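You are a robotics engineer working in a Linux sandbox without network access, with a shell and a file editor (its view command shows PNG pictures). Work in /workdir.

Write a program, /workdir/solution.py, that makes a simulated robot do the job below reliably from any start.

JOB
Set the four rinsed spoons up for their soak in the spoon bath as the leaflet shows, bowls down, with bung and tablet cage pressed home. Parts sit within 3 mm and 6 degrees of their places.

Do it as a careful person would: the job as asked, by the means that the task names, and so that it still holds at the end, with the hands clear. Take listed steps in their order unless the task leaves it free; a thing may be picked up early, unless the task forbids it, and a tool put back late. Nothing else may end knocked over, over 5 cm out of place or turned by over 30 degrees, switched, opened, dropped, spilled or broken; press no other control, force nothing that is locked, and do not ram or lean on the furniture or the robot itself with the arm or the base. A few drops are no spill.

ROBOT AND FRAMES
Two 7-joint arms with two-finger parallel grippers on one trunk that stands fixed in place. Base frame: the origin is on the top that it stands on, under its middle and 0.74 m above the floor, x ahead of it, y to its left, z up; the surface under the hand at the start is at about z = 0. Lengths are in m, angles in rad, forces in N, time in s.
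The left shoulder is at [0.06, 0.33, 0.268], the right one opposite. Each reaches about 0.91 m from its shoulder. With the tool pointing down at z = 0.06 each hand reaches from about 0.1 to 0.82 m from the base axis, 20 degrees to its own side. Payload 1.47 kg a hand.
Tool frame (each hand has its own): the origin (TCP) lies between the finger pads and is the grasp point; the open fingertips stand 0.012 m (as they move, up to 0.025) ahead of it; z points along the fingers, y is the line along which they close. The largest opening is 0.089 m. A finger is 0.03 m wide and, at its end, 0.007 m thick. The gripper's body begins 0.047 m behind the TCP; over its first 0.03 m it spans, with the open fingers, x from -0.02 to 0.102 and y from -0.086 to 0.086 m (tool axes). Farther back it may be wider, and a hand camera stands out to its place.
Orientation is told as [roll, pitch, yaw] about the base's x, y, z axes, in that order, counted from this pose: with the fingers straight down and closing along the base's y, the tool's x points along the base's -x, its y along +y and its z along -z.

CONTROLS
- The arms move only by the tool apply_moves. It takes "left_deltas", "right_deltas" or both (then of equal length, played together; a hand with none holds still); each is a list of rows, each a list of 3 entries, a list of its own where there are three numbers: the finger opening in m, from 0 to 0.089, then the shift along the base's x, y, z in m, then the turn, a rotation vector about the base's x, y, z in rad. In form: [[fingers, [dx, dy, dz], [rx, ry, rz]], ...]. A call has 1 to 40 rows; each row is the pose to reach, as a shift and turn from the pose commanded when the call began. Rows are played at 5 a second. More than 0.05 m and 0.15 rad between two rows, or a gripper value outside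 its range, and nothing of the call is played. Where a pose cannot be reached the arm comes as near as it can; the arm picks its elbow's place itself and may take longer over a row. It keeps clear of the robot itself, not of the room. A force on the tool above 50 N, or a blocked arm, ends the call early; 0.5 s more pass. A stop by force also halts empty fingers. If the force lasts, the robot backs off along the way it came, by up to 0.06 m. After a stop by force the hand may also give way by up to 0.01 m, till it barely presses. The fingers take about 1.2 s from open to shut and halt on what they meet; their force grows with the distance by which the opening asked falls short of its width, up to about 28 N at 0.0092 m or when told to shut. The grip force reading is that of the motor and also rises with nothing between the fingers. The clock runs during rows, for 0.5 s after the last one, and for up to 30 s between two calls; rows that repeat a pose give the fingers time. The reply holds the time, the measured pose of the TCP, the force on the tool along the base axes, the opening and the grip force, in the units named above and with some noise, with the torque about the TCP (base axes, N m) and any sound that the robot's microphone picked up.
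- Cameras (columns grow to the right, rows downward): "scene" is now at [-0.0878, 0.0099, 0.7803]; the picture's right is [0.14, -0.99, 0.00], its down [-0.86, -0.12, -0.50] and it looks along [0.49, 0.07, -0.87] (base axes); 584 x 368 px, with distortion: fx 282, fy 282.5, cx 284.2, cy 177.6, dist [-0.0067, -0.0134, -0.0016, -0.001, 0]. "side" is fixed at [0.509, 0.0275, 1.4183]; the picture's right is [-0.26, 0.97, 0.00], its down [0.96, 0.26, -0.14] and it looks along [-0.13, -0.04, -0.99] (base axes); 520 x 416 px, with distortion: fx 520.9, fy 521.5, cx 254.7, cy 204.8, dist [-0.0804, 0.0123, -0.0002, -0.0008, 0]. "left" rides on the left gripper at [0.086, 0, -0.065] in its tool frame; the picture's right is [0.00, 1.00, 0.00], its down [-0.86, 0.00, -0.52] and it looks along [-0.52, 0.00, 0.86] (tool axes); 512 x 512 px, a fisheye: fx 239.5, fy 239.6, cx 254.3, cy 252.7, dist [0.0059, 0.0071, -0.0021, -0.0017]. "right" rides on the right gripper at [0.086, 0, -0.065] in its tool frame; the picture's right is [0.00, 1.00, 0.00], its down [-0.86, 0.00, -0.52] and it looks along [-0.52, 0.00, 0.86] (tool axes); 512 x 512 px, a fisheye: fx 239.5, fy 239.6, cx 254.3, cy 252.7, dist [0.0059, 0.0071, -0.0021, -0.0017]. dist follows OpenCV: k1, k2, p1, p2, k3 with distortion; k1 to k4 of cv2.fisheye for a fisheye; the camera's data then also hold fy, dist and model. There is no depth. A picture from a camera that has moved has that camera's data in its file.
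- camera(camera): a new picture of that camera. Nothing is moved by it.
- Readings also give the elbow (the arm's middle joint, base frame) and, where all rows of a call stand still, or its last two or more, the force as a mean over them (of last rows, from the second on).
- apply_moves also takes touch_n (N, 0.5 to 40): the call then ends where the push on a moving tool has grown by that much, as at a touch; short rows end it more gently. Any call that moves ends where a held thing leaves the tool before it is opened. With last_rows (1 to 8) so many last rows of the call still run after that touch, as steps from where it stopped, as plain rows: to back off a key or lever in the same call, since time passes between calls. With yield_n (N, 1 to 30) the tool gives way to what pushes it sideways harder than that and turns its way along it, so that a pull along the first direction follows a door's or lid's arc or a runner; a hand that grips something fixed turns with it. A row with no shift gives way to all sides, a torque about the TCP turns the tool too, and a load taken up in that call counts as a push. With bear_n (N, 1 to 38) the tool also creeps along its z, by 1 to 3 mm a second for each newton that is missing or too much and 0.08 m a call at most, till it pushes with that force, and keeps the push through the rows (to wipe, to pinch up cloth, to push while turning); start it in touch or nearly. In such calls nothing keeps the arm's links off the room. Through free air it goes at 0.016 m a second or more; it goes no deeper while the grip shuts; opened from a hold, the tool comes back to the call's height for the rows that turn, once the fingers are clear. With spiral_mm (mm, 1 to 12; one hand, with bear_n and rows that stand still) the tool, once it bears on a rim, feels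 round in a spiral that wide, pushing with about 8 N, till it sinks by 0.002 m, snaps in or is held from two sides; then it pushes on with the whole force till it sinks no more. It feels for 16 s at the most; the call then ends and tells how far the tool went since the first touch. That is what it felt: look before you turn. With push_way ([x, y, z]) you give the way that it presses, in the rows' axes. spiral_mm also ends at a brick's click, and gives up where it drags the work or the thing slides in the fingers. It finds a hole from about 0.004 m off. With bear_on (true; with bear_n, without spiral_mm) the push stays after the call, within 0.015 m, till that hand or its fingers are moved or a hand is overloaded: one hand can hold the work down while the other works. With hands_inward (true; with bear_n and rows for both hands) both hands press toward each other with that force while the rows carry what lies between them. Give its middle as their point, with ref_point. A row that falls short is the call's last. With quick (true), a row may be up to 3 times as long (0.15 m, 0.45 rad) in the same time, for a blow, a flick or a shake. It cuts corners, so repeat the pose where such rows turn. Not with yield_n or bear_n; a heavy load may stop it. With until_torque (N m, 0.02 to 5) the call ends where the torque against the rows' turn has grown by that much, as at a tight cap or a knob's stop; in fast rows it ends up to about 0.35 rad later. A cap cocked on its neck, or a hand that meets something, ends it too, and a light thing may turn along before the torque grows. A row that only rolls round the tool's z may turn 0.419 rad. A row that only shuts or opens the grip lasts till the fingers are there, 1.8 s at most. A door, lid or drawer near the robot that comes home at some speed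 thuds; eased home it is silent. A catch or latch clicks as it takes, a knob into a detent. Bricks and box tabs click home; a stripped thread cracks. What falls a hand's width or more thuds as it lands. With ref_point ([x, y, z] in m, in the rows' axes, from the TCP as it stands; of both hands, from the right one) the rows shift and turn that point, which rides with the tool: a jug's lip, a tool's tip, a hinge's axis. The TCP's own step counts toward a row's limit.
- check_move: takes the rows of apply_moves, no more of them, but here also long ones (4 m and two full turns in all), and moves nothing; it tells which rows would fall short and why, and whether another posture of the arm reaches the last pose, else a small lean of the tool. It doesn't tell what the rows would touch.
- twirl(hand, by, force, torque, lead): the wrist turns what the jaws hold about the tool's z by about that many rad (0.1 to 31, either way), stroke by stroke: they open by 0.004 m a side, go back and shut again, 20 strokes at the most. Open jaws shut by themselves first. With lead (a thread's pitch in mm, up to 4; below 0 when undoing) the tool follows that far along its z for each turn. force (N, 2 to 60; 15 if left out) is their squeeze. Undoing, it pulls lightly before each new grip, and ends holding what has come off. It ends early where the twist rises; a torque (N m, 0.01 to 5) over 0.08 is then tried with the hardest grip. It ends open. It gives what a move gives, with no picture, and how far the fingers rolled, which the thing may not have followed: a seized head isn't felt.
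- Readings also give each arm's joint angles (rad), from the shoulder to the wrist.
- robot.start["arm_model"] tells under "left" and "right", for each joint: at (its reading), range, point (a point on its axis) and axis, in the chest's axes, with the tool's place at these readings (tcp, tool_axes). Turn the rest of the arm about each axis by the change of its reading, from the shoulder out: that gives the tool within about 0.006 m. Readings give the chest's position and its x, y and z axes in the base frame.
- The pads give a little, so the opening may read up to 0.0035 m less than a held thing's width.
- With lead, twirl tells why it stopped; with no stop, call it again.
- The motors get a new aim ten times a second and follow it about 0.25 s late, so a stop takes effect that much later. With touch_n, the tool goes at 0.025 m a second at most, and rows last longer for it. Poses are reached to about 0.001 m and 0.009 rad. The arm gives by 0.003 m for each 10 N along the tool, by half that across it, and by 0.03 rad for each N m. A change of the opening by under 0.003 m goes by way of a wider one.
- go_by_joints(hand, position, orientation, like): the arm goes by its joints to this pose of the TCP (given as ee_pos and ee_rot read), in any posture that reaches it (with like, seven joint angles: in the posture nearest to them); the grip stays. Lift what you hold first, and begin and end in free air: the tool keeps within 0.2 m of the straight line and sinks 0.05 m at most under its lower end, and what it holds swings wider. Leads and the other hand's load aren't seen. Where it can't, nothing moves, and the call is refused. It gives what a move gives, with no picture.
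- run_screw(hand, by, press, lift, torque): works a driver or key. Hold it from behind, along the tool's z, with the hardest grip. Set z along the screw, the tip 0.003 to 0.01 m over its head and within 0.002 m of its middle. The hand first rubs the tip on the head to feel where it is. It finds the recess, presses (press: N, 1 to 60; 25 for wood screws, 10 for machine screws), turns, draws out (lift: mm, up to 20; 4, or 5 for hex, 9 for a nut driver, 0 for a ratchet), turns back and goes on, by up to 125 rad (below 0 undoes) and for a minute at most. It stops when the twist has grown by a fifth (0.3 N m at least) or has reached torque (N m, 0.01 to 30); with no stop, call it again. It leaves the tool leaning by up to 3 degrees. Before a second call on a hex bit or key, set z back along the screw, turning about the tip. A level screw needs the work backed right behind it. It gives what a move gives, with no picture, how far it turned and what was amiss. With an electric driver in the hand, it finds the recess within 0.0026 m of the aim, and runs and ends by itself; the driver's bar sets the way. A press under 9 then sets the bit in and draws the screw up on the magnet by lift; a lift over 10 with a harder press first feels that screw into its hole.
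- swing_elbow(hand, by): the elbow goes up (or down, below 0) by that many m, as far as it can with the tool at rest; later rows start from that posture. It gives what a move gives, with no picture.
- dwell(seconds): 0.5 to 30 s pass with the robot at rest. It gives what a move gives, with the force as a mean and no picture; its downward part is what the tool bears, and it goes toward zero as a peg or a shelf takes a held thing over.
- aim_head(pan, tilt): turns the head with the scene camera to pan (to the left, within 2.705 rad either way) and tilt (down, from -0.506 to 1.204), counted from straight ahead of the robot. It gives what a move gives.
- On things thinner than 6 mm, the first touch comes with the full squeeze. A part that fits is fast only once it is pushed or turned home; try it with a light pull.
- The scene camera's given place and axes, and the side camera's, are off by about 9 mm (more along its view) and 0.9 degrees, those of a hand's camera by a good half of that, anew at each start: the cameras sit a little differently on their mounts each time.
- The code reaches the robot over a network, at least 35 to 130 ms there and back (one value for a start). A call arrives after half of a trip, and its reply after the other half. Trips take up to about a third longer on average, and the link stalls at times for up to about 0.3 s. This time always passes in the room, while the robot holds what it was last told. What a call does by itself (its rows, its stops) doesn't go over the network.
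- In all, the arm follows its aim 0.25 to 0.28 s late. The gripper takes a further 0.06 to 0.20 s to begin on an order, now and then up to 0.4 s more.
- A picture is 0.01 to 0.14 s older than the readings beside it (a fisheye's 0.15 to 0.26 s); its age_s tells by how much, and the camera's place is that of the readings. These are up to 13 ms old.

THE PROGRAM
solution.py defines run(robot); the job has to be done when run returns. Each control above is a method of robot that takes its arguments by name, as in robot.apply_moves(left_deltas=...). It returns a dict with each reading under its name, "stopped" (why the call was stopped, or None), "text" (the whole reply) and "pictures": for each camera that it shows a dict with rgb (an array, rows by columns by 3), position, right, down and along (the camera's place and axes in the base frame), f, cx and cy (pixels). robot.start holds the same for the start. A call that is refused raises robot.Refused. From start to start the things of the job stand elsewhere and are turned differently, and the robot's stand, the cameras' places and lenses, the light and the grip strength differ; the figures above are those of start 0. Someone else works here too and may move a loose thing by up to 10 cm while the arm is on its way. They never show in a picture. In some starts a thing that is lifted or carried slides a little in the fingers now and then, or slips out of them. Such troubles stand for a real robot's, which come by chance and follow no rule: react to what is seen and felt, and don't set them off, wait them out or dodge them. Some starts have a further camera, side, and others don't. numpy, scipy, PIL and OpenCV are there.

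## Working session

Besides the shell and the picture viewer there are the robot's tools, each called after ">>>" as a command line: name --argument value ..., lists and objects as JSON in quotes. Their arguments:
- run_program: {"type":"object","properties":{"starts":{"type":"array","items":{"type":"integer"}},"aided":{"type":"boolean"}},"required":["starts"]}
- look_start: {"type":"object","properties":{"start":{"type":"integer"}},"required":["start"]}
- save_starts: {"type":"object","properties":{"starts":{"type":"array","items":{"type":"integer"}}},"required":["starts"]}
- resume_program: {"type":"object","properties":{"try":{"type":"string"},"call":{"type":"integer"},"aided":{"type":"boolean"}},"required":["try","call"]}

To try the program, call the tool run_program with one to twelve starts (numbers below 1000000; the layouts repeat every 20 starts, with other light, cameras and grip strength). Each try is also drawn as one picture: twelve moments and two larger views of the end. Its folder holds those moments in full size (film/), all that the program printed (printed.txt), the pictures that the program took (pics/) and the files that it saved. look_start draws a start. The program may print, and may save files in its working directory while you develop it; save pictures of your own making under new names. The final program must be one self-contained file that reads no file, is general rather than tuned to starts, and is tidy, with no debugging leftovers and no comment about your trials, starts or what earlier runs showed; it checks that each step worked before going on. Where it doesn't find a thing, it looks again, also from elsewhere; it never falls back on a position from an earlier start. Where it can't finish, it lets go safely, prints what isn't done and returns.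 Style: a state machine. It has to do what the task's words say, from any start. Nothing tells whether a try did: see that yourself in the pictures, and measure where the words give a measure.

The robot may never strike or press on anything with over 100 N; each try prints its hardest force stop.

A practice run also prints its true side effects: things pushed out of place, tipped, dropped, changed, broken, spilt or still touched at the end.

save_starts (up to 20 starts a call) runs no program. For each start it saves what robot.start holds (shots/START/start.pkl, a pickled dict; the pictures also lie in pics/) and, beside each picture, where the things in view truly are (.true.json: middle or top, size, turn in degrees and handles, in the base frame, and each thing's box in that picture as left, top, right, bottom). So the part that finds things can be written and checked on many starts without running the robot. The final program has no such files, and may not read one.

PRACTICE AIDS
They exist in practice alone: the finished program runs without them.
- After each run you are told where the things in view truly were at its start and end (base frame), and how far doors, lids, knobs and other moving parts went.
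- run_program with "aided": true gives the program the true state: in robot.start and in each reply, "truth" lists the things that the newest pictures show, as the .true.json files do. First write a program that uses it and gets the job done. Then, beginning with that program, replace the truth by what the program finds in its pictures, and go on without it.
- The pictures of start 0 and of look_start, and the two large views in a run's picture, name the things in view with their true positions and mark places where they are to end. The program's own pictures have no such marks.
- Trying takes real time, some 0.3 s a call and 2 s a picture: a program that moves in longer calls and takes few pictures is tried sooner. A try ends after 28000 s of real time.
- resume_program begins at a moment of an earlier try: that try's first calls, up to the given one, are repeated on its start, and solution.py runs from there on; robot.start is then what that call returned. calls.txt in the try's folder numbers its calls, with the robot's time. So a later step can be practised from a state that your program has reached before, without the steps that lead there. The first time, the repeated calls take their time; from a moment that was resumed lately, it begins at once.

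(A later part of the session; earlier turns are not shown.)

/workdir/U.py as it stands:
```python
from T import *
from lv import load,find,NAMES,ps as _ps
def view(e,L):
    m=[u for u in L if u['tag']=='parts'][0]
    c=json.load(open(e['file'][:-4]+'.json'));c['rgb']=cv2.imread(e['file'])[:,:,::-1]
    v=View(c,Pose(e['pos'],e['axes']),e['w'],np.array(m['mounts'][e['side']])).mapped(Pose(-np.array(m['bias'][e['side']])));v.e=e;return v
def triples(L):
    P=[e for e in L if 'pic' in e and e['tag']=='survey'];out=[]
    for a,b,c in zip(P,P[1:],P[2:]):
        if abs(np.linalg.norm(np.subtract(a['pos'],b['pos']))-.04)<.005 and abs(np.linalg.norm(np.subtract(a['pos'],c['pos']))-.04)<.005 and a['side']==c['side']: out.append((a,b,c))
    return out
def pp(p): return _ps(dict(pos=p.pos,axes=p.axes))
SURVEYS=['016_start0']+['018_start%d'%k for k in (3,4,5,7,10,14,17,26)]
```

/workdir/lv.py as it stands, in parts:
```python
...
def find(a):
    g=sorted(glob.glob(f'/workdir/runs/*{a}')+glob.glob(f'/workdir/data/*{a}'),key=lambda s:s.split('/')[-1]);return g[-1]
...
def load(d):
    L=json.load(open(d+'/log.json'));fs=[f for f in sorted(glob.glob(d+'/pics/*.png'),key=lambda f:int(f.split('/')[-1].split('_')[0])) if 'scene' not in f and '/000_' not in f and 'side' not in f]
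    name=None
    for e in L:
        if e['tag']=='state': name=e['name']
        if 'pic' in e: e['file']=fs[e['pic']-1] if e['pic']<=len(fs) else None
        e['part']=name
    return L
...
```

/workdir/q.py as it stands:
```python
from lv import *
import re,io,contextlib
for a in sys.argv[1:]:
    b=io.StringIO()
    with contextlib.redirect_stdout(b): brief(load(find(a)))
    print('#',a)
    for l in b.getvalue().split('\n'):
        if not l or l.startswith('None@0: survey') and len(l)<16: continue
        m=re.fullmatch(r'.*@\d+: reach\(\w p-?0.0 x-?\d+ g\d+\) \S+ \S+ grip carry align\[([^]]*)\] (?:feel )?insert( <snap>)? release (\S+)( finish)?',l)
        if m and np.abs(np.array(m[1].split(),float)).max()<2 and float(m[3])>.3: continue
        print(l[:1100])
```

```bash
cd /workdir; cat src/f_plan.py src/g_table.py
```

```text
# ---------------------------------------------------------------- planning

MIDDLE, MEETING = np.array([0.36, 0.0, 0.0]), np.array([0.36, 0.0, 0.33])
STANDBY, ASIDE = 0.11, 0.14  # how far back from its grasp a hand waits, and how far aside it makes way
DETOUR = 7  # what it costs to set a part down on the way and grip it anew
PITCHES = (0, 0.2, -0.2, 0.4, -0.38, -0.55, 0.6, 0.9)


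def posts(points):
    """The highest point over each small patch of the table, with a post of points under it."""
    points = points[np.argsort(-points[:, 2])]
    tops = points[np.unique((points[:, :2] / (4 * MM)).round(), axis=0, return_index=True)[1]]
    return np.concatenate([tops[tops[:, 2] > drop] - drop * Z for drop in np.arange(0, 0.5, 0.02)])


def fixed_posts(arms):
    """Points on the head's mast, on the columns that carry the arms and along the wall."""
    circle = np.array([heading(angle) for angle in np.arange(0, 2 * np.pi, 0.15)])
    rings = [0.058 * circle + 0.45 * Z, 0.035 * circle + [0.043, 0, 0.45]]
    rings += [radius * circle + [*arm.shoulder[:2], top]
              for arm in arms for radius, top in ((0.062, 0.33), (0.071, 0.015))]
    return posts(np.concatenate([*rings, [[WALL, y, 0.45] for y in np.arange(-0.7, 0.7, 0.015)]]))


def gripper_prisms(opening):
    """The fingers, palm, camera and wrist, and the way they came.

    Each row holds x from, x to, half width, front and margin, in the tool's frame.
    """
    fingers = [(-0.015, 0.015, opening / 2 + out * MM, tip_reach(opening) - up * MM, 0)
               for up, out in ((0, 8), (15, 11), (35, 17), (45, 33), (56, 44))]
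    palm, camera = (-0.02, 0.02, 0.057, -0.047, 4 * MM), (0, 0.11, 0.02, -0.047, 4 * MM)
    wrist = (-0.048, 0.048, 0.057, -0.077, 6 * MM)
    return np.array([*fingers, palm, camera, wrist], np.float32)


def gripper_points(opening):
    """Points on the gripper, in the tool's frame."""
    depths = np.arange(0, 0.07, 0.015)
    return np.array([point for low, high, half, front, _ in gripper_prisms(opening)
                     for point in product(np.linspace(low, high, 7), np.linspace(-half, half, 7), front - depths)])


def clearance(tool, opening, obstacles):
    """The gap between the gripper and the nearest obstacle point, below 0 where they overlap."""
    x, y, z = (~tool)(obstacles).astype(np.float32).T
    near = (np.abs(x - 0.03) < 0.12) & (np.abs(y) < 0.125) & (z < 0.065)
    x, y, z = x[near], np.abs(y[near]), z[near]
    return min(np.max([low - x, x - high, y - half, z - front], 0).min(initial=0.04) - margin
               for low, high, half, front, margin in gripper_prisms(opening))


def lowest(tool, opening):
    """The height of the gripper's lowest corner."""
    low, high, half, front, margin = gripper_prisms(opening).T
    x, y, z = tool.axes[2]
    return tool.pos[2] + np.min(np.minimum(x * low, x * high) - abs(y) * half + z * front - margin)


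def crowding(gap):
    """What it costs to work with so small a gap."""
    return 3 * max(0, 1 - gap / (7 * MM)) ** 2 + max(0, 1 - gap / (20 * MM))


def cheapest(options, *extras, limit=25):
    """Yields the (cost, item) options, the cheapest first; each extra cost is worked out only when needed."""
    queue = [(cost, number, 0, item) for number, (cost, item) in enumerate(options)]
    heapq.heapify(queue)
    while queue and queue[0][0] < limit:
        cost, number, stage, item = heapq.heappop(queue)
        if stage == len(extras):
            yield cost, item
        else:
            heapq.heappush(queue, (cost + extras[stage](item), number, stage + 1, item))


def first(options, count):
    return islice(options, count)


def around(points, centre, radius=0.28):
    return points[norm(points[:, :2] - centre[:2], axis=1) < radius]


@dataclass(eq=False)
class Grasp:
    hold: Pose  # the tool in the part's frame
    width: float
    opening: float
    cost: float
    upright: bool = True
    arm: Arm = None
    sure: bool = True  # whether the fingers shut on the width expected
    drag: np.ndarray = None  # for shut fingers that only press on the part: the shift by which they draw it


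def upright_grasps(part, first_yaw, turns=24, gaps=(9, 5, 3)):
    """The grasps from above in which the part can go into the bath."""
    yaws = first_yaw + np.arange(turns) * 2 * np.pi / turns if part.round else [0, np.pi]
    for (x, tips, width), yaw, pitch, gap in product(part.holds, yaws, PITCHES, gaps):
        axes = tool_axes(yaw, pitch)
        raised = 0 if part.shape is SPOON else max(0, 15 * abs(np.sin(pitch)) + 1.5 - tips)
        tip = x * (heading(yaw) if part.round else X) + (tips + raised) * Z
        cost = (3 if part.round else 5) * abs(pitch) + (0.012 if part.spans_bath else 0.18) * abs(x - part.holds[0][0])
        cost += 0.3 * raised + 0.025 * (9 - gap) ** 2 + 0.2 * abs(tips - part.holds[0][1])
        yield Grasp(Pose(tip * MM, axes).back(tip_reach(width * MM)), width * MM, (width + 2 * gap) * MM, cost)


def pinch_grasps(part, floor):
    """Grasps from above on a part that lies anyhow, to set it down the right way up or to hand it over."""
    axis, points = part.pose.axes[:, 2 if part.round else 0], part.pose(part.shape.cloud)
    floor = max(floor - MM, points[:, 2].min() - 3 * MM)
    yaws = bearing(axis) + np.arange(0, 6.2, np.pi / (8 if abs(axis[2]) > 0.95 else 2 if part.round else 1))
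    for x, yaw in product(part.pinches, yaws):
        frame = Pose(part.pose(part.shape.middle + x * MM * X), turn(yaw * Z))
        section = (~frame)(points)
        section = section[np.abs(section[:, 0]) < 13 * MM]
        sides = [section[side * section[:, 1] > (side * section[:, 1]).max() - MM].mean(0) for side in (1, -1)]
        width = np.ptp(section[:, 1])
        contact = frame(np.mean(sides, 0) * [part.round, 1, 1] - abs(sides[0][2] - sides[1][2]) / 2 * Z)
        ways = list(product(PITCHES, (0, -7 * MM, 7 * MM), [8 * MM]))
        if part.snaps and axis[2] < -0.95:
            ways.append((0, 0, contact[2] - points[:, 2].max() + 7 * MM))
        for (pitch, shift, depth), gap in product(ways, (9 * MM, 4 * MM)):
            tool = Pose(contact, tool_axes(yaw, pitch)).nudged([shift, 0, depth - tip_reach(width), 0, 0, 0])
            raised = max(0, floor - lowest(tool, width))
            if raised * np.cos(pitch) < 6.2 * MM:
                cost = DETOUR + abs(pitch) + 0.1 * (9 + (raised + 2 * abs(shift) - gap) / MM) + 0.015 * abs(x)
                cost += DETOUR * (tool.axes[:, 1] @ axis) ** 2
                yield Grasp(~part.pose * (tool + raised * Z), width, width + 2 * gap, cost, upright=False)


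def presses(part, floor):
    """Costs and poses of the tool, in the part's frame, with the shut fingertips standing on a low stretch of it."""
    cloud, yaws = part.shape.cloud, bearing(part.pose.axes[:, 0]) + np.arange(8) * np.pi / 4
    on_floor = part.pose(cloud)[:, 2].min() < floor + 3 * MM
    for x, yaw, aside in product(part.pinches if on_floor else (), yaws, (0, -9, 9)):
        stretch = cloud[np.abs(cloud[:, 0] - x * MM) < 15 * MM]
        tool = Pose(part.pose(stretch.mean(0)), tool_axes(yaw)) * Pose(aside * MM * X)
        points = (~tool * part.pose)(cloud)
        top = points[(np.abs(points[:, :2]) < [15 * MM, 8 * MM]).all(1), 2].min(initial=1)
        if 0 < tool.pos[2] - top - floor < 0.026:
            yield 0.015 * abs(x) + 0.05 * abs(aside), ~part.pose * tool.back(tip_reach(0) - top)


def drags(points, obstacles):
    """Level shifts that take the points past the obstacles to where there is more room, the best first."""
    everything, low = cKDTree(obstacles[:, :2]), cKDTree(obstacles[obstacles[:, 2] < points[:, 2].max(), :2])

    def room(shift, tree=everything):
        return distances(tree, (points + shift)[:, :2], 0.05).clip(0, 0.05)

    def rubbing(shift):
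        gaps = np.array([room(k * shift, low) for k in np.linspace(0, 1, 16)])
        share = np.mean(gaps.min(0) < gaps[0].clip(0, 5 * MM) - 2.5 * MM)
        return 600 * share * norm(shift) if share < 0.3 else np.inf

    def cost(shift):
        return 10 - 200 * room(0.8 * shift).mean() + 5 * norm(points.mean(0) + shift - MIDDLE) + 5 * norm(shift)

    shifts = [length * heading(angle) for length in (0.04, 0.08, 0.12) for angle in np.arange(24) * np.pi / 12]
    return cheapest([(cost(shift), shift) for shift in shifts if room(shift).mean() > room(0).mean() + 2 * MM], rubbing)


def followed(grasp, part, pose, floor):
    """The grasp carried over to a newly measured pose of the part."""
    if grasp.drag is not None:
        return replace(grasp, hold=Pose(grasp.hold.pos, pose.axes.T @ part.pose.axes @ grasp.hold.axes))
    if grasp.upright:
        return replace(grasp, hold=Pose(axes=pose.axes.T @ part.pose.axes) * grasp.hold) if part.round else grasp
    tool = part.pose * grasp.hold + (pose(part.shape.middle) - part.pose(part.shape.middle))

    def change(other):
        return unlikeness(tool, pose * other.hold) + 30 * abs(other.opening - other.width - grasp.opening + grasp.width)

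    return replace(min(pinch_grasps(replace(part, pose=pose), floor), default=grasp, key=change), arm=grasp.arm)


def unlikeness(pose, other):
    return norm(pose.offset(other) * [30, 30, 30, 1, 1, 1])


def squared(held, width):
    """The held pose of a long part, with its flanks turned flat against the pads."""
    axis = max([*held.axes.T, *-held.axes.T], key=lambda axis: axis[1])
    pivot = Pose((tip_reach(width) - 4 * MM) * Z)
    return pivot * Pose(axes=turn(np.cross(axis, Y))) * ~pivot * held if axis[1] > 0.94 else held


def resting_pitch(part, held):
    """The tool's pitch at which the held part is most nearly upright or level, and what the table leaves wanting."""
    axis = held.axes[:, 2] if part.round else np.cross(Y, held.axes[:, 0]) * np.sign(held.axes[0, 0])
    beyond = wrap(np.arctan2(axis[0], -axis[2]) - 0.3)
    if part.shape is TABLET:
        beyond = wrap(2 * beyond) / 2
    return 0.3 + np.clip(beyond, -0.75, 0.75), max(0, abs(beyond) - 0.75)


def takings(part, giving):
    """The upright grasps that another hand has room for beside this one, the cheapest first."""
    giver, closing = giving.hold(gripper_points(giving.opening)), giving.hold.axes[:, 1]
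    helps = resting_pitch(part, ~giving.hold)[1] > 0.7 if part.round else np.abs(closing).max() > 0.94
    options = [(grasp.cost, grasp) for grasp in upright_grasps(part, bearing(closing), 2, (9, 5))] if helps else []
    return cheapest(options, lambda grasp: crowding(clearance(grasp.hold, grasp.opening, giver) / 2 - MM), limit=DETOUR)


def meetings(part, giving, taking, obstacles):
    """Poses of the part in the air at which two arms can both grip it, the easiest first."""
    options, grasps = [], (giving, taking)
    offered = np.r_[part.shape.points, giving.hold(gripper_points(giving.width))]
    for yaw, pitch, roll in product(np.arange(12) * np.pi / 6, (0, 0.6, -0.6), np.arange(12) * np.pi / 6):
        pose = Pose(axes=turn(yaw * Z) @ turn(pitch * Y) @ turn(roll * X))
        pose += MEETING - pose((giving.hold.pos + taking.hold.pos) / 2)
        unease = sum(2 + (pose * grasp.hold).axes[:, 2] @ [-0.4, 1.5 * grasp.arm.outward, 0.8] for grasp in grasps)
        options.append((unease, pose))

    def risk(pose):
        standby = (pose * taking.hold).back(STANDBY)
        way = [standby + aside * taking.arm.outward * Y for aside in np.linspace(0, ASIDE, 5)]
        return crowding(min(*(clearance(tool, taking.opening, pose(offered)) for tool in way),
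                            *(clearance(pose * grasp.hold, WIDE, obstacles) for grasp in grasps)) - 0.012)

    def strain(pose):
        return sum(grasp.arm.posture(pose * grasp.hold)[0] for grasp in grasps)

    return cheapest(options, risk, strain, limit=9)


def routes(arm, goal, obstacles, load):
    """Lists of stops that lead the tool and the points of its load over the obstacles, the best first."""
    obstacles = np.where(obstacles[:, 2:] > 0.08, obstacles * [1, 1, 1.35], obstacles)
    tree, start, options = cKDTree(obstacles), arm.aim, []
    open_place = np.array([max(0.34, min(start.pos[0], goal.pos[0])), (start.pos[1] + goal.pos[1]) / 2])
    for extra, detour in product((0, 0.04, 0.08, 0.12, 0.16, 0.2, 0.24, -0.09), (False, True)):
        height = min(max(min(start.pos[2], 0.22), goal.pos[2]) + extra, 0.36)
        stops = [backed(start, height), backed(goal, height)]
        if detour:
            stops[1:1] = [Pose([*open_place, max(height, stop.pos[2])], stop.axes) for stop in stops]
        options.append((3 * abs(extra) + 0.3 * detour, stops))

    def risk(stops):
        poses = [pose for a, b in zip(stops, stops[1:]) for pose in arm.path(a, b, 0.025)]
        costs = [crowding(min(clearance(pose, arm.width, obstacles), distances(tree, pose(load), 0.04).min()) - 6 * MM)
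                 for pose in poses]
        return 0.5 * np.max(costs) + 2 * np.mean(costs)

    best = None
    for cost, stops in cheapest(options, risk, limit=np.inf):
        best = cost if best is None else best
        if cost < best + 3:
            yield [*stops, goal]


# ---------------------------------------------------------------- the table

TABLE = np.array([0.02, -0.56]), np.array([0.74, 0.56])
RELEASE_GAP, LOW = 9 * MM, 0.068


class Table:
    """What is known about the bath, the parts and whatever else stands about."""

    def __init__(self, arms):
        self.parts, self.bath, self.overview = list_parts(), None, []
        self.clutter, self.fixtures = np.zeros((0, 3)), fixed_posts(arms)

    def waiting(self):
        return [part for part in self.parts if not part.seated]

    def others(self, part):
        return [other for other in self.parts if other.pose and other is not part]

    def in_bath(self, pose):
        return np.abs((~self.bath)(pose.pos)[:2]).max() < 0.11

    def outset(self, points):
        """How far the points lie outside the inner face of the bath's wall."""
        return (np.abs((~self.bath)(points)[:, :2]) - [HALF_BATH, HALF_BATH + 2 * MM]).max(1)

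    def floor(self, pose):
        return FLOOR * self.in_bath(pose)

    def obstacles(self, part):
        """Points on everything but the part and what it is to cover."""
        others = [other.pose(other.shape.cloud) for other in self.others(part)
                  if not (other.seated and other.seat == part.seat)]
        return np.concatenate([self.clutter, self.fixtures, self.bath(BATH.points), self.bath(GUIDES), *others])

    def screens(self, part):
        """The other parts in the bath, which may hide something."""
        return [(other.shape, other.pose) for other in self.others(part) if self.in_bath(other.pose)]

    def explained(self, points):
        """Which points lie over the bath, a part or the rack round it."""
        ours = self.outset(points) < 0.04
        for part in self.others(None):
            ours |= cKDTree(part.pose(part.shape.skin)[:, :2]).query(points[:, :2])[0] < (12 if part.round else 27) * MM
        return ours

    def note_clutter(self, clouds):
        sure, unsure = confirmed(clouds)
        self.clutter = posts(np.r_[sure[~self.explained(sure) | (sure[:, 2] > LOW)], unsure[~self.explained(unsure)]])

    def note(self, part, sighting):
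        """Notes where a part lies; the first time, it leaves the clutter and tells where its rack is."""
        part.pose, part.level = part.settled(sighting.pose, sighting.level)
        if not part.origin:
            part.origin = part.pose
            self.clutter = self.clutter[~self.explained(self.clutter) | (self.clutter[:, 2] > LOW)]
            if part.pose.pos[2] > MM and not part.round:
                self.fixtures = np.r_[self.fixtures, posts(part.pose(part.rack))]

    def chance(self, part, pose):
        """How well it goes with the bath and the other parts that the part should lie like this."""
        points, skin = pose(part.shape.points), pose(part.shape.skin)
        low = self.outset(points[points[:, 2] < 0.042])
        if (low < -4 * MM).any() and ((low > 8 * MM).any() or not part.origin):
            return 0.0
        in_parts = sum(np.mean(within(other.shape.tree, (~other.pose)(skin), 4 * MM)) for other in self.others(part))
        in_rim = np.mean((np.abs(self.outset(skin) - 4 * MM) < 5 * MM) & (np.abs(skin[:, 2] - 0.05) < 3.5 * MM))
        squash = [1, 1, 0.25]
        in_racks = np.mean(within(cKDTree(self.fixtures * squash), (skin + 13 * MM * Z) * squash, 3.5 * MM))
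        return np.clip(1.3 - 2 * in_parts - 7 * in_rim - 1.5 * in_racks, 0, 1)

    def support(self, part, pose, others):
        """How well the pose goes with resting on the table, in the bath, or on one of the other points."""
        points, along = pose(part.shape.cloud), part.shape.cloud[:, 0]
        heights = points[:, 2] - FLOOR * (self.outset(points) < 0)
        gaps = np.minimum(heights, distances(others, points, 0.02) - 3 * MM)
        misfit = max(gaps[along < 25 * MM].min(), gaps[along > -25 * MM].min(), -heights.min())
        return np.interp(misfit, [1.5 * MM, 5 * MM], [1, 0.6])

    def familiar(self, part, pose):
        """How well the pose fits something else that was there from the beginning."""
        origins = [other.origin for other in self.parts if other.origin and other.shape is part.shape]
        if not part.origin or any(part.shape.same_spot(origin, pose) for origin in origins):
            return 0.0
        views = sorted(self.overview, key=lambda view: norm(view.camera.pos - pose.pos))[:4]
        return fit(part.shape, pose, views, [MM, MM, MM, 0.005, 0.005, 0.005], (2, 1.5))[1]

    def judged(self, part, sightings, views):
        """The sightings fitted to the views and rated, the best first."""
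        rated, others = [], cKDTree(self.obstacles(part))
        for sighting in sightings:
            spread = [4 * MM, 4 * MM, 2 * MM, *LEVEL[3:]] if sighting.level else LOOSE
            pose, score = refine(part, sighting.pose, views, spread, self.screens(part), (4, 3, 2, 1.5))
            score -= max(0, self.familiar(part, pose) - 0.25 * score)
            score *= self.chance(part, pose)
            if part.origin:
                score *= self.support(part, pose, others) * part.trust(pose)
            rated.append(replace(sighting, pose=pose, quality=score * sighting.promise))
        return sorted(rated, key=lambda sighting: -sighting.quality)

    def sightings(self, part, chart, views):
        """Places in the chart where the part may lie, the best first."""
        found = []
        for attitudes, yaws, level, likelihood in part.lies():
            places = chart.search(part.shape, part.colour, attitudes, yaws, 40)
            possible = (place for place in places if self.chance(part, place[0]) > 0.3)
            found += [(pose, level, agreement, likelihood / part.typical) for pose, agreement in first(possible, 6)]

        def shared(pose):
            """The chart tells where a comb or the bar is, but not which way up."""
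            return max(agreement for other, _, agreement, _ in found if part.shape.same_spot(other, pose))

        return self.judged(part, [Sighting(pose, level, weight * (shared(pose) if part.spans_bath else agreement))
                                  for pose, level, agreement, weight in found], views)

    def track_bath(self, views, screens):
        """Brings the pose of the bath and of what is in it up to date; returns whether it was seen."""
        spread = [5 * MM, 5 * MM, 0.7 * MM, 0.001, 0.001, 0.03]
        pose, score = fit(MARKED_BATH, self.bath, views, spread, (7, 4, 2.5, 1.5), screens)
        if score < 0.45:
            guess = find_bath(views[-1:], self.bath.pos - 0.14, self.bath.pos + 0.14)[0] or self.bath
            pose, score = fit(MARKED_BATH, nearest_turn(guess, self.bath), views[-1:], spread, (4, 2.5, 1.5))
        if score < 0.4:
            return False
        for part in self.parts:
            if part.seated:
                part.pose = pose * ~self.bath * part.pose
        self.bath = pose
        return True

    def check(self, part, views):
        """Notes by sight whether the part sits where it should."""
        seat = part.nearest_seat(self.bath)
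        part.pose, score = refine(part, seat, views, LEVEL, self.screens(part))
        offset = seat.offset(part.pose)
        part.level = True
        near = norm(offset[:3]) < (4 if part.spans_bath else 2.5) * MM and (part.round or abs(offset[5]) < 0.08)
        part.seated = part.snaps or (score > 0.2 and near)

    def seats(self, part, grasp):
        """The part's seats that suit the grasp, with what each costs, the cheapest first."""
        arm, hold, obstacles = grasp.arm, grasp.hold, around(self.obstacles(part), self.bath.pos)
        options = [(0.05 * abs(arm.twist(seat * hold) - arm.twist(arm.tool)), seat)
                   for seat in part.seats(self.bath) if lowest(seat * hold, grasp.width) > FLOOR]
        return cheapest(options,
                        lambda seat: crowding(clearance(seat * hold, grasp.width + RELEASE_GAP, obstacles) + 2 * MM),
                        lambda seat: arm.posture(seat * hold)[0], limit=DETOUR * max(2, part.tries / 2))

    def seating_cost(self, part, grasp):
        return next(self.seats(part, grasp), [DETOUR * max(2, part.tries / 2)])[0] / 2

    def gap(self, part, grasp):
        return clearance(part.pose * grasp.hold, grasp.opening, around(self.obstacles(part), part.pose.pos))

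    def priced(self, part, arms, grasps, sequel):
        """The grasps by either arm with what each costs, counting what has to follow, the cheapest first."""
        pose, obstacles = part.pose, around(self.obstacles(part), part.pose.pos)

        def effort(grasp):
            tool, failed = pose * grasp.hold, [old for arm, old in part.failed if arm is grasp.arm]
            repeats = sum(0.3 + 2 * np.exp(-4 * unlikeness(tool, old) ** 2) for old in failed)
            return repeats + 3 * max(0, -grasp.arm.outward * tool.pos[1]) + 20 * tool.axes[2, 1] ** 2

        def cramped(grasp):
            return crowding(clearance(pose * grasp.hold, grasp.opening, obstacles))

        def hidden(grasp):
            eye = (~self.bath * pose * grasp.hold).back(STANDBY)(CAMERA_PLACE)
            return 3 * np.mean(BATH.hides(eye, (~self.bath * pose)(part.shape.skin[:30]))) ** 2

        def strain(grasp):
            return max(grasp.arm.posture((pose * grasp.hold).back(back))[0] for back in (0, STANDBY))

        options = [(grasp.cost, replace(grasp, arm=arm)) for grasp in grasps for arm in arms]
        return cheapest(options, effort, cramped, hidden, strain, sequel, limit=35)

    def grasps(self, part, arms):
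        """The ways to take hold of the part, the cheapest first."""
        pose, floor = part.pose, self.floor(part.pose)
        grasps = [] if part.round and part.level else list(pinch_grasps(part, floor))
        if part.level or not part.round:
            column = min(arms, key=lambda arm: norm(arm.shoulder - pose.pos)).shoulder
            grasps += [grasp for grasp in upright_grasps(part, bearing((~pose)(column)))
                       if (pose * grasp.hold).axes[2, 2] < -0.55
                       and lowest(pose * grasp.hold, grasp.opening) > floor - 1.5 * MM]

        def sequel(grasp):
            if grasp.upright:
                return self.seating_cost(part, grasp)
            unturned = 6 * resting_pitch(part, ~grasp.hold)[1] if part.round else DETOUR
            return min(unturned, next(takings(part, grasp), [np.inf])[0])

        return self.priced(part, arms, grasps, sequel)

    def slides(self, part, arms):
        """The ways to draw the part into the open under the fingertips, the cheapest first."""
        obstacles, holds = around(self.obstacles(part), part.pose.pos, 0.35), list(presses(part, self.floor(part.pose)))
        shifts = first(drags(part.pose(some(part.shape.cloud, 80)), obstacles), 8)
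        grasps = [Grasp(hold, 0, 0, cost + extra, upright=False, drag=shift)
                  for cost, shift in shifts for extra, hold in holds]

        def sequel(grasp):
            way = [part.pose * grasp.hold + k * grasp.drag for k in np.linspace(0, 1, 9)]
            gap = min(clearance(tool, 0, obstacles) for tool in way)
            return crowding(gap) + grasp.arm.posture(way[-1])[0] if gap > 0 else np.inf

        return self.priced(part, arms, grasps, sequel)

    def free_places(self, part, grasp, held):
        """Poses of the tool at which the held part comes to rest on the open table, the best first."""
        arm, obstacles, options = grasp.arm, self.obstacles(part), []
        points, tree, (pitch, _) = held(part.shape.points), cKDTree(obstacles[:, :2]), resting_pitch(part, held)
        grid = np.array(list(product(np.arange(0.18, 0.58, 0.02), np.arange(-0.39, 0.4, 0.03), [0])))
        grid = grid[np.abs((~self.bath)(grid)[:, :2]).max(1) > 0.13]
        for yaw in np.arange(12) * np.pi / 6:
            tool = Pose(axes=tool_axes(yaw, pitch))
            tool += -min(tool(points)[:, 2].min(), lowest(tool, grasp.width) - MM) * Z
            room = distances(tree, (grid[:, None] + tool(some(points, 30)))[..., :2], 0.08).min(1)
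            for place, gap in zip(grid[room > 0.012], room[room > 0.012]):
                cost = 2 * crowding(gap / 4) + 3 * norm(place - MIDDLE) + 0.2 * abs(arm.twist(tool + place))
                options.append((cost, tool + place))
        return cheapest(options, lambda tool: crowding(clearance(tool, grasp.opening, around(obstacles, tool.pos))),
                        lambda tool: arm.posture(tool)[0])
```

```bash
cd /workdir; ls data/032_start127; wc -l data/032_start127/*.txt; cat lv.py; python3 q.py 032_start127 | tail -60
```

```text
calls.txt
clutter.npz
film
film.png
log.json
pics
printed.txt
solution.py
  630 data/032_start127/calls.txt
    2 data/032_start127/printed.txt
  632 total
"""log viewer: lv.py dir [from_n to_n] ; brief by default"""
import sys,json,glob,numpy as np,cv2
np.set_printoptions(linewidth=200,suppress=True,precision=1)
NAMES={'bung':'drain bung','tablet':'sterilising tablet','tablet cage':'tablet cage','blue comb':'blue comb','white comb':'white comb','white spoon':'white dosing spoon','first brown spoon':'brown dosing spoon','second brown spoon':'brown dosing spoon','red spoon':'red dosing spoon','weight bar':'steel weight bar'}
def find(a):
    g=sorted(glob.glob(f'/workdir/runs/*{a}')+glob.glob(f'/workdir/data/*{a}'),key=lambda s:s.split('/')[-1]);return g[-1]
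def mm(v): return np.array(v)*1000
def yaw(p): a=np.array(p['axes']);return np.degrees(np.arctan2(a[1,0],a[0,0]))
def tilt(p): return np.degrees(np.arccos(min(1,np.array(p['axes'])[2,2])))
def ps(p): return 'None' if not p else f"{mm(p['pos'])} y{yaw(p):.1f} t{tilt(p):.1f}"
def load(d):
    L=json.load(open(d+'/log.json'));fs=[f for f in sorted(glob.glob(d+'/pics/*.png'),key=lambda f:int(f.split('/')[-1].split('_')[0])) if 'scene' not in f and '/000_' not in f and 'side' not in f]
    name=None
    for e in L:
        if e['tag']=='state': name=e['name']
        if 'pic' in e: e['file']=fs[e['pic']-1] if e['pic']<=len(fs) else None
        e['part']=name
    return L
def brief(L):
    line='';cur=0
    for e in L:
        t=e['tag']
        if t=='state':
            if e['name']!=cur and e['state']!='choose':
                print(line);cur=e['name'];line=f"{cur}@{e['n']}:"
            if e['state']!='choose': line+=' '+e['state']
        elif t=='plan' and e.get('none'): line+='(none)'
        elif t=='plan':
            a=np.array(e['tool']['axes']);line+=f"({e['side'][0]}{'' if e.get('upright',1) else ' DRAG'+str(mm(e['drag'][:2]).round()) if e.get('drag') else ' PINCH'} p{np.arcsin(a[2,0]):.1f} x{e['hold']['pos'][0]*1000:.0f} g{e['gap']*1000:.0f})"
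        elif t=='held_pose':
            dd=mm(e['best']['pos'])-mm(e['held']['pos']);line+=f"{dd}"
        elif t=='judged' and cur: line+=f" q{e['found'][0][0]:.2f}/t{tilt(e['found'][0][1]):.0f}" if e['found'] else ' q-'
        elif t=='giveup': line+=' GIVEUP'
        elif t=='refine': line+=f" {e['score']:.2f}"
        elif t=='call' and e['stop'] and 'touch_n' not in e['opt']: line+=f" !{e['n']}:{str(e['stop'])[:25]}"
        elif t=='call' and e['heard']: line+=f" <{str(e['heard'])[:14]}>"
        elif t=='refused': line+=f" refused{e['n']}"
        elif t=='track_bath' and not e['ok']: line+=' nobath'
    print(line)
def full(L,a,b):
    n=0
    for e in L:
        n=e.get('n',n);t=e['tag']
        if not a<=n<=b: continue
        if 'pic' in e:
            ts=[u for u in e['truth'] if u['name'] in(NAMES.get(e['part']),'spoon bath')]
            print(n,'pic',e['pic'],e['side'][0],*[f"| {u['name'][:9]} {mm(u['centre'])} y{u['yaw']} t{u['tilt']} f{u['foot_top_z'][0]*1000:.0f}" for u in ts])
        elif t=='state': print(n,'==',e['state'],e['name'],ps(e['pose']) if e['state'] in('reach','grip','find','choose') else '')
        elif t=='call': print(n,e['call'][:5],e['side'][0],f"t{e['t']:.0f}",mm(e['pos']),np.round(e['rot'],2).tolist(),f"w{e['w']*1000:.1f}",np.array(e['F']),*[x for x in(e['opt'],e['stop'] and str(e['stop'])[:30],e['heard']) if x],*[x[:90] for x in e['text'] if x and 'short' in x])
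        elif t=='check': print(n,'check',e['text'][:70].replace('\n',' '))
        elif t=='refused': print(n,'refused',e['why'][:100])
        elif t=='refine': print('   refine',e['name'],ps(e['pose']),f"{e['score']:.2f}")
        elif t=='track_bath': print('   bath',e['ok'],ps(e['bath']))
        elif t=='held_pose': print('   held',mm(e['held']['pos']),mm(e['best']['pos']))
        elif t=='plan' and not e.get('none'): print('   plan',e['side'],mm(e['tool']['pos']),mm(e['hold']['pos']),f"gap {e['gap']*1000:.0f}")
        elif t=='judged': print('   sight',e['name'],*[f"| {q:.2f} {ps(p)}" for q,p,*_ in e['found'][:3]])
        elif t not in('cpu','parts'): print('  ',t,{k:v for k,v in e.items() if k not in('tag','part','poses')})
if __name__=='__main__':
    L=load(find(sys.argv[1]))
    full(L,int(sys.argv[2]),int(sys.argv[3])) if len(sys.argv)>2 else brief(L)
# 032_start127
tablet cage@168: reach(l p-0.2 x-5 g3) 0.75 0.79 grip withdraw retreat find q1.24/t0 refused303 q1.07/t0 reach(r p-0.4 x-15 g-6)(none) 0.76 0.80 grip retreat reach(l p-0.6 x-16 g-5)(none) 0.74 0.73 grip retreat reach(r p0.9 x23 g-3)(none) 0.73 0.76 grip carry !395:stopped in row 5 (right h put_back dropped find q0.55/t88 refused422 q0.55/t87 inspect 0.62 reach(r PINCH p0.9 x13 g-4)(none) 0.65 retreat reach(l PINCH p0.9 x13 g-4)(none) 0.56 0.52 grip offer put_back find q0.65/t90 q0.59/t90 reach(r PINCH p-0.4 x-0 g12) 0.69 0.69 grip offer put_back refused558 refused559 refused564 refused565 refused573 refused574 refused579 refused580 refused586 refused587 refused592 refused593 refused599 refused600 refused603 refused604 GIVEUP stop refused611 refused612 refused617 refused618 refused626 refused627 refused632 refused633 refused639 refused640 refused645 refused646 refused652 refused653 refused656 refused657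 finish
```

```bash
cd /workdir; python3 lv.py 032_start127 525 582 | cut -c1-230; cat src/dbg.py
```

```text
525 check left hand would fall short: row 30, 37, 38 (row 30: joint 2, 7 at its 
526 check left hand would fall short: row 32, 33, 34 (row 32: the arm would meet
527 check left hand would fall short: row 28, 29, 30, 31, 32, 33, 34, 35 (row 28
528 check left hand would fall short: row 40 (row 40: the arm would meet the rob
529 apply l t560 [499.2 297.8 280.6] [0.01, -0.0, -2.18] w88.8 [0.1 0.2 0.1]
530 go_by l t565 [369.  214.7 279.5] [0.0, -0.0, 0.17] w88.8 [-0.1  0.1 -0.3]
531 check every row is in reach
532 apply l t567 [370.9 213.8 104.4] [-0.0, 0.0, 0.16] w88.8 [ 0.3 -0.6  1.4]
534 pic 69 l
   sight tablet cage | 0.59 [459.7 223.7  18.3] y-120.5 t90.0 | 0.56 [444.8 232.4  18.3] y59.9 t90.3 | 0.10 [450.1 228.3  24.4] y62.2 t130.2
534 == choose tablet cage [459.7 223.7  18.3] y-120.5 t90.0
534 == reach tablet cage [459.7 223.7  18.3] y-120.5 t90.0
535 apply l t573 [369.9 213.  277.4] [-0.0, 0.0, 0.16] w88.8 [-0.1 -0.4 -0.4]
536 go_by l t575 [299.6 500.5 359. ] [0.0, 0.0, 1.9] w88.8 [ 0.1 -0.2  0.6]
537 check every row is in reach
538 check every row is in reach
   plan right [446.9 231.3  33.2] [-0.  14.9 14.9] gap 12
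539 check every row is in reach
540 apply r t580 [383.  268.3 220.9] [-0.0, -0.38, -0.53] w54.4 [ 0.6  0.7 -1. ]
541 apply r t581 [411.5 250.9 136.9] [0.0, -0.38, -0.53] w54.4 [-0.1 -0.1 -0.5]
543 pic 70 r
   refine tablet cage [459.7 223.6  18. ] y-120.4 t90.1 0.69
544 apply r t586 [430.9 240.1  80.4] [0.0, -0.38, -0.52] w54.4 [ 0.   0.1 -0.7] {'touch_n': 5}
546 pic 71 r
   refine tablet cage [459.6 223.4  18.2] y-120.4 t89.9 0.69
546 == grip tablet cage [459.6 223.4  18.2] y-120.4 t89.9
547 apply r t588 [431.6 238.9  76.4] [0.0, -0.38, -0.52] w54.4 [0.  0.  0.1]
548 apply r t591 [446.5 230.5  34.8] [0.0, -0.38, -0.52] w54.4 [-0.8  0.8 -0.8] {'touch_n': 4}
549 apply r t592 [446.3 231.1  33.4] [0.0, -0.38, -0.53] w54.4 [-0.7  0.1 -0.4] {'touch_n': 4}
550 apply r t594 [446.3 231.1  33.5] [0.0, -0.38, -0.53] w36.2 [ 0.  -0.7  0.7]
551 apply r t594 [446.4 231.1  33.5] [0.0, -0.38, -0.53] w36.2 [ 0.  -0.2  0.6]
551 == offer tablet cage 
552 apply r t596 [417.4 249.2 119.1] [-0.0, -0.38, -0.53] w36.2 [-0.2 -0.1 -0.8]
552 == put_back tablet cage 
553 apply r t597 [417.5 248.9 118.8] [-0.0, -0.38, -0.53] w36.2 [-0.3  0.4 -0.3]
554 check every row is in reach
555 check right hand would fall short: row 5, 6, 7, 8, 9, 10, 11, 12, 13, 14, 15
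556 check right hand would fall short: row 5, 6, 7, 8, 9, 10, 11, 12, 13, 14, 15
557 apply r t603 [382.5 266.6 252.3] [0.0, -0.38, -0.53] w36.2 [-0.4  0.1 -0.3] right hand out of reach, approached as far as the arm can: row 6 (row 6: the arm is stretc
558 refused it found no way there; nothing moved
559 refused it found no way there; nothing moved
560 check every row is in reach
561 check right hand would fall short: row 1, 2, 3, 4, 5, 6, 7, 8, 9, 10, 11, 12
562 check right hand would fall short: row 1, 2, 3, 4, 5, 6, 7, 8, 9, 10, 11, 12
563 check right hand would fall short: row 1, 2, 3, 4, 5, 6, 7, 8, 9, 10, 11, 12
564 refused it found no way there; nothing moved
565 refused it found no way there; nothing moved
566 check right hand would fall short: row 1 (row 1: joint 3, 7 at its end (1 is
567 check right hand would fall short: row 28, 29, 30, 31, 32, 33, 34, 35, 36, 3
568 check right hand would fall short: row 1, 2, 3, 4, 5, 28, 29, 30, 31, 32, 33
569 check right hand would fall short: row 1, 2, 3, 4, 5, 6, 7, 8, 9, 28, 29, 30
570 check right hand would fall short: row 1, 2, 3, 4, 5, 6, 7, 8, 9, 10, 11, 28
571 check right hand would fall short: row 28, 29, 30, 31, 32, 33, 34, 35, 36, 3
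572 check right hand would fall short: row 1, 2, 3, 4, 5, 6, 7, 8, 9, 10, 11, 12
573 refused it found no way there; nothing moved
574 refused it found no way there; nothing moved
575 check every row is in reach
576 check right hand would fall short: row 1, 2, 3, 4, 5, 6, 7, 8, 9, 10, 11, 12
577 check right hand would fall short: row 1, 2, 3, 4, 5, 6, 7, 8, 9, 10, 11, 12
578 check right hand would fall short: row 1, 2, 3, 4, 5, 6, 7, 8, 9, 10, 11, 12
579 refused it found no way there; nothing moved
580 refused it found no way there; nothing moved
581 check every row is in reach
582 check right hand would fall short: row 1, 2, 3, 4, 5, 6, 7, 8, 9, 10, 11, 12


import json, time as _time, traceback, pickle, random as _random
LOG = []
TAG = ['']
JOB = []
DROP = {}
def _j(v):
    if isinstance(v, Pose): return dict(pos=v.pos.tolist(), axes=v.axes.tolist())
    if isinstance(v, np.ndarray): return v.tolist()
    if isinstance(v, (np.floating, np.integer, np.bool_)): return v.item()
    if isinstance(v, (list, tuple)): return [_j(u) for u in v]
    if isinstance(v, dict): return {k: _j(u) for k, u in v.items()}
    if isinstance(v, (str, int, float, bool)) or v is None: return v
    return getattr(v, 'name', getattr(v, 'side', None))
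def note(tag, **k): LOG.append(dict(tag=tag, **_j(k)))
class Spy:
    def __init__(self, robot): self.r, self.start, self.Refused, self.n, self.pic = robot, robot.start, robot.Refused, 0, 0
    def __getattr__(self, name):
        def call(**k):
            self.n += 1; job = JOB[0]; drop = False
            if name == 'apply_moves' and job.held is not None and TAG[0] == 'carry' and job.part.name in DROP and job.arm.side + '_deltas' in k:
                key = job.arm.side + '_deltas'; rows = k[key]; n = DROP[job.part.name]
                if n < len(rows):
                    rows = (rows + rows[-1:])[:n + 2]; drop = True; del DROP[job.part.name]
                    k[key] = [[job.arm.width + 0.01 if i >= n else r[0], r[1], r[2]] for i, r in enumerate(rows)]
                else: DROP[job.part.name] -= len(rows)
            try: r = getattr(self.r, name)(**k)
            except self.Refused as e:
                note('refused', call=name, n=self.n, why=str(e)[:200]); raise
            if drop:
                self.n += 1; r = self.r.apply_moves(**{key: [[0, [0, 0, 0], [0, 0, 0]]]}); r['stopped'] = 'INJECTED drop'
            if name == 'camera':
                self.pic += 1; a = [a for a in job.arms if a.side == k['camera']][0]
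                note(TAG[0], pic=self.pic, n=self.n, side=a.side, pos=a.tool.pos + a.bias, axes=a.tool.axes, w=a.width, truth=r.get('truth', []), mount=a.mount, bias=a.bias)
            elif name == 'check_move': note('check', n=self.n, text=r['text'])
            elif name != 'dwell':
                s = k.get('hand') or ('left' if 'left_deltas' in k else 'right')
                note('call', call=name, n=self.n, side=s, t=r['time'], pos=r[s + '_ee_pos'], rot=r[s + '_ee_rot'], w=r[s + '_grip_width'], F=r[s + '_ft_force'], T=r[s + '_torque'], aim=[a for a in job.arms if a.side == s][0].aim, last=(k.get(s + '_deltas') or [None])[-1], q=r[s + '_joint angles'], stop=r['stopped'], heard=r.get('heard'), goal=k.get('position'), gori=k.get('orientation'),
                     opt={a: b for a, b in k.items() if a in ('touch_n', 'bear_n', 'spiral_mm')}, text=[l for l in r['text'].split('\n') if not l.startswith(('left_', 'right_', 'chest', 'head', 'time', 'truth', 'stopped', 'heard')) and 'joints allow' not in l])
            return r
        return call
def _state(name):
    f = getattr(Job, name)
    def g(self):
        TAG[0] = name; t = _time.process_time(); T = self.table
        note('state', state=name, name=self.part and self.part.name, n=self.arms[0].robot.n, pose=self.part and self.part.pose, level=self.part and self.part.level, bath=T.bath, held=self.held, seat=self.seat,
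             **(dict(poses={p.name: p.pose for p in T.parts}, seated=[p.name for p in T.parts if p.seated]) if name in ('find', 'inspect', 'reach') else {}))
        try: r = f(self)
        except GiveUp as e:
            note('giveup', why=str(e))
            if not SKIP or self.held or name == 'survey': raise
            print('skip', e); self.part.seated = self.part.snaps = True; self.part.pose = Pose([2, 2, 0]); r = self.choose
        note('cpu', state=name, s=_time.process_time() - t)
        if name == 'survey' and len(T.clutter):
            note('parts', poses={p.name: p.pose for p in T.parts}, mounts={a.side: a.mount for a in self.arms}, bias={a.side: a.bias for a in self.arms}, bath=T.bath); np.savez('clutter.npz', clutter=T.clutter.astype(np.float32), fixtures=T.fixtures.astype(np.float32))
        if name == 'choose' and r == self.reach and self.part.name == UNTIL: return self.finish
        if name == 'release': json.dump(LOG, open('log.json', 'w'))
        return r
    g.__name__ = name; setattr(Job, name, g)
for _n in 'survey choose find reach grip slide retreat withdraw offer take_over carry align feel insert missed release inspect put_back dropped stop finish'.split(): _state(_n)
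def _spy(owner, name, show):
    f = getattr(owner, name) if owner else globals()[name]
    def g(*a, **k):
        r = f(*a, **k); note(name, **show(a, r)); return r
    setattr(owner, name, g) if owner else globals().__setitem__(name, g)
_spy(Job, 'plan', lambda a, r: dict(none=True) if r is None else dict(drag=r.drag, side=r.arm.side, tool=a[0].part.pose * r.hold, hold=r.hold, opening=r.opening, upright=r.upright, width=r.width, gap=clearance(a[0].part.pose * r.hold, r.opening, a[0].table.obstacles(a[0].part))))
_spy(Table, 'track_bath', lambda a, r: dict(ok=r, bath=a[0].bath))
_spy(None, 'held_pose', lambda a, r: dict(held=a[1], best=r))
_spy(Table, 'judged', lambda a, r: dict(name=a[1].name, found=[(s.quality, s.pose, s.level, s.promise) for s in r[:5]], views=len(a[3])))
_refine = refine
def refine(*a, **k):
    r = _refine(*a, **k)
    if TAG[0] not in ('survey', 'find'): note('refine', name=a[0].name, was=a[1], pose=r[0], score=r[1])
    return r
def run(robot):
    job = Job(Spy(robot)); JOB.append(job)
    rnd = _random.Random(str(robot.start['left_joint angles']) + str(robot.start['pictures']['left']['cx']) + str(SEED))
    for p in rnd.sample([p for p in job.table.parts if any(w in p.name for w in INJECT)], COUNT): DROP[p.name] = rnd.randint(2, 16)
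    try: job.run()
    except Exception: print(traceback.format_exc()[-900:])
    finally: json.dump(LOG, open('log.json', 'w'))
INJECT, COUNT, SEED, SKIP, UNTIL = [], 0, 0, False, None
```

```bash
cd /workdir; python3 - <<'E'
import lv
L=lv.load(lv.find('032_start127'))
for e in L:
    if e.get('n') in (554,555,556,560,561,566,567,568) and e['tag']=='check': print(e['n'],e['text'][:700],'\n')
    if e.get('n') in (551,552,557) and e['tag']=='call': print(e['n'],e['q'],e['text'])
E
cat W.py; python3 lv.py 032_start127 650 680 | cut -c1-200
```

```text
551 [-1.613, -1.164, 2.332, 1.134, 0.407, 1.065, -1.705] ['stops so far: 1']
552 [-1.569, -1.073, 2.278, 1.044, 0.37, 1.255, -1.676] ['stops so far: 1']
554 every row is in reach 

555 right hand would fall short: row 5, 6, 7, 8, 9, 10, 11, 12, 13, 14, 15, 16, 17, 18, 19, 20 (row 5: the arm is stretched; short by 0.034 m and 0.0 rad; another posture of the arm reaches the last pose) 

556 right hand would fall short: row 5, 6, 7, 8, 9, 10, 11, 12, 13, 14, 15, 16, 17, 18, 19, 20 (row 5: the arm is stretched; short by 0.069 m and 0.0 rad; another posture of the arm reaches the last pose) 

557 [-1.784, -1.127, 2.302, 0.367, 0.367, 1.758, -1.602] ['right hand out of reach, approached as far as the arm can: row 6 (row 6: the arm is stretched; short by 0.03 m and 0.0 rad)', 'stops so far: 1']
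560 every row is in reach 

561 right hand would fall short: row 1, 2, 3, 4, 5, 6, 7, 8, 9, 10, 11, 12, 13, 14, 15, 16, 17 (row 1: the arm is stretched; short by 0.036 m and 0.0 rad; another posture of the arm reaches the last pose) 

566 right hand would fall short: row 1 (row 1: joint 3, 7 at its end (1 is at the shoulder); short by 0.131 m and 0.698 rad; another posture of the arm reaches the last pose) 

567 right hand would fall short: row 28, 29, 30, 31, 32, 33, 34, 35, 36, 37, 38, 39, 40 (row 28: joint 3, 7 at its end (1 is at the shoulder); short by 0.003 m and 1.396 rad; another posture of the arm reaches the last pose) 

568 right hand would fall short: row 1, 2, 3, 4, 5, 28, 29, 30, 31, 32, 33, 34, 35, 36, 37, 38, 39, 40 (row 1: the arm is stretched; short by 0.006 m and 0.0 rad; another posture of the arm reaches the last pose) 

from U import *
from fake import Fake
def world(d,n=None):
    """Job with the table as it was at the last find/inspect/reach state up to call n"""
    dd=find(d);L=load(dd);m=[u for u in L if u['tag']=='parts'][0]
    j=Job(Fake('data/012_start4',int(d.split('start')[1])%20));T=j.table
    z=np.load(dd+'/clutter.npz');T.clutter=z['clutter'].astype(float);T.fixtures=z['fixtures'].astype(float);T.bath=Pose(**m['bath'])
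    for p in T.parts:
        q=m['poses'][p.name];p.origin=p.pose=q and Pose(**q)
    T.overview=[view(t[0],L) for t in triples(L)]
    S=[e for e in L if e['tag']=='state' and 'poses' in e and n is not None and e['n']<=n]
    if S:
        e=S[-1];T.bath=Pose(**e['bath'])
        for p in T.parts:
            q=e['poses'][p.name];p.pose=q and Pose(**q);p.seated=p.name in e['seated']
            if p.name==e['name']: j.part=p;p.level=e['level']
    return j,T,L
650 check right hand would fall short: row 1, 2, 3, 4, 5, 6, 7, 8, 9, 10, 11, 12
651 check right hand would fall short: row 1, 2, 3, 4, 5, 6, 7, 8, 9, 10, 11, 12
652 refused it found no way there; nothing moved
653 refused it found no way there; nothing moved
654 check every row is in reach
655 check right hand would fall short: row 1, 2, 3, 4, 5, 6, 7, 8, 9, 10, 11, 12
656 refused it found no way there; nothing moved
657 refused it found no way there; nothing moved
658 apply r t626 [381.4 265.5 155.8] [0.0, -0.38, -0.53] w36.2 [-0.2  0.3 -0.5] {'touch_n': 3}
659 apply r t632 [381.9 265.5  60.1] [0.0, -0.38, -0.53] w36.2 [-0.1  0.9  0.4] {'touch_n': 3}
660 apply r t633 [382.  265.9  47.6] [0.0, -0.38, -0.53] w36.2 [0.7 0.1 1.7] {'touch_n': 3} stopped in row 5 (right hand):
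661 apply r t635 [381.9 266.   47.5] [0.0, -0.38, -0.53] w54.4 [0.1 0.7 0. ]
662 apply r t637 [349.7 285.3 139.4] [0.0, -0.38, -0.53] w54.4 [0.2 0.2 0. ]
662 == finish tablet cage 
663 apply r t638 [327.6 295.9 218.3] [0.0, -0.38, -0.53] w54.4 [ 0.3 -1.2  0.1] right hand out of reach, approached as far as the arm can: row 3 (row 3: the arm is stretc
664 go_by r t642 [ 299.7 -499.7  360.7] [-0.0, -0.0, -1.9] w54.4 [-1.   1.5 -0.3]
```

```bash
cd /workdir; ls shots | head -30; ls shots/0 shots/0/pics; python3 - <<'E'
import json,glob
for s in (0,3,7,11):
    names={}
    for f in glob.glob(f'shots/{s}/pics/*.true.json')+glob.glob(f'shots/{s}/*.true.json'):
        d=json.load(open(f))
        for t in (d if isinstance(d,list) else d.get('things',[])):
            names[t['name']]=(t.get('centre') or t.get('top'),t.get('size'))
    print(s,{k:v for k,v in names.items() if 'spoon' not in k and 'comb' not in k})
E
```

```text
0
1
10
11
12
13
14
15
16
17
18
19
2
3
4
5
6
7
8
9
shots/0:
pics
start.pkl

shots/0/pics:
000_left.json
000_left.png
000_left.true.json
000_right.json
000_right.png
000_right.true.json
000_scene.json
000_scene.png
000_scene.true.json
000_side.json
000_side.png
000_side.true.json
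0 {'sterilising tablet': ([0.466, -0.031, 0.007], [0.023, 0.023, 0.013]), 'steel weight bar': ([0.367, 0.308, 0.019], [0.202, 0.008, 0.038]), 'drain bung': ([0.515, -0.161, 0.008], [0.027, 0.027, 0.017]), 'tablet cage': ([0.591, 0.338, 0.009], [0.037, 0.037, 0.017]), 'handle board': ([0.449, 0.435, 0.089], [0.173, 0.005, 0.17]), 'short divider': ([0.449, 0.515, 0.037], [0.113, 0.005, 0.066]), 'green bottle cap': ([0.286, 0.45, 0.008], [0.038, 0.038, 0.015])}
3 {'sterilising tablet': ([0.402, -0.057, 0.007], [0.023, 0.023, 0.013]), 'steel weight bar': ([0.289, 0.306, 0.019], [0.202, 0.008, 0.038]), 'drain bung': ([0.136, -0.164, 0.008], [0.027, 0.027, 0.017]), 'tablet cage': ([0.543, 0.332, 0.009], [0.037, 0.037, 0.017]), 'handle board': ([0.399, 0.435, 0.089], [0.173, 0.005, 0.17]), 'short divider': ([0.399, 0.515, 0.037], [0.113, 0.005, 0.066]), 'green bottle cap': ([0.236, 0.38, 0.008], [0.038, 0.038, 0.015])}
7 {'sterilising tablet': ([0.466, 0.342, 0.007], [0.023, 0.023, 0.013]), 'steel weight bar': ([0.284, 0.27, 0.023], [0.202, 0.008, 0.038]), 'drain bung': ([0.412, -0.216, 0.008], [0.027, 0.027, 0.017]), 'tablet cage': ([0.137, 0.207, 0.009], [0.037, 0.037, 0.017]), 'handle board': ([0.399, 0.435, 0.089], [0.173, 0.005, 0.17]), 'green bottle cap': ([0.236, 0.38, 0.008], [0.038, 0.038, 0.015]), 'yellow bottle cap': ([0.164, 0.38, 0.008], [0.038, 0.038, 0.015]), 'short divider': ([0.399, 0.475, 0.037], [0.113, 0.005, 0.066])}
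11 {'sterilising tablet': ([0.411, 0.4, 0.007], [0.023, 0.023, 0.013]), 'steel weight bar': ([0.241, 0.339, 0.019], [0.202, 0.008, 0.038]), 'drain bung': ([0.503, 0.05, 0.008], [0.027, 0.027, 0.017]), 'tablet cage': ([0.43, 0.101, 0.009], [0.037, 0.037, 0.017]), 'handle board': ([0.449, 0.485, 0.089], [0.173, 0.005, 0.17]), 'green bottle cap': ([0.286, 0.43, 0.008], [0.038, 0.038, 0.015]), 'red gift box left lid wing': ([0.32, -0.405, 0.002], None), 'short divider': ([0.449, 0.525, 0.037], [0.113, 0.005, 0.066])}
```

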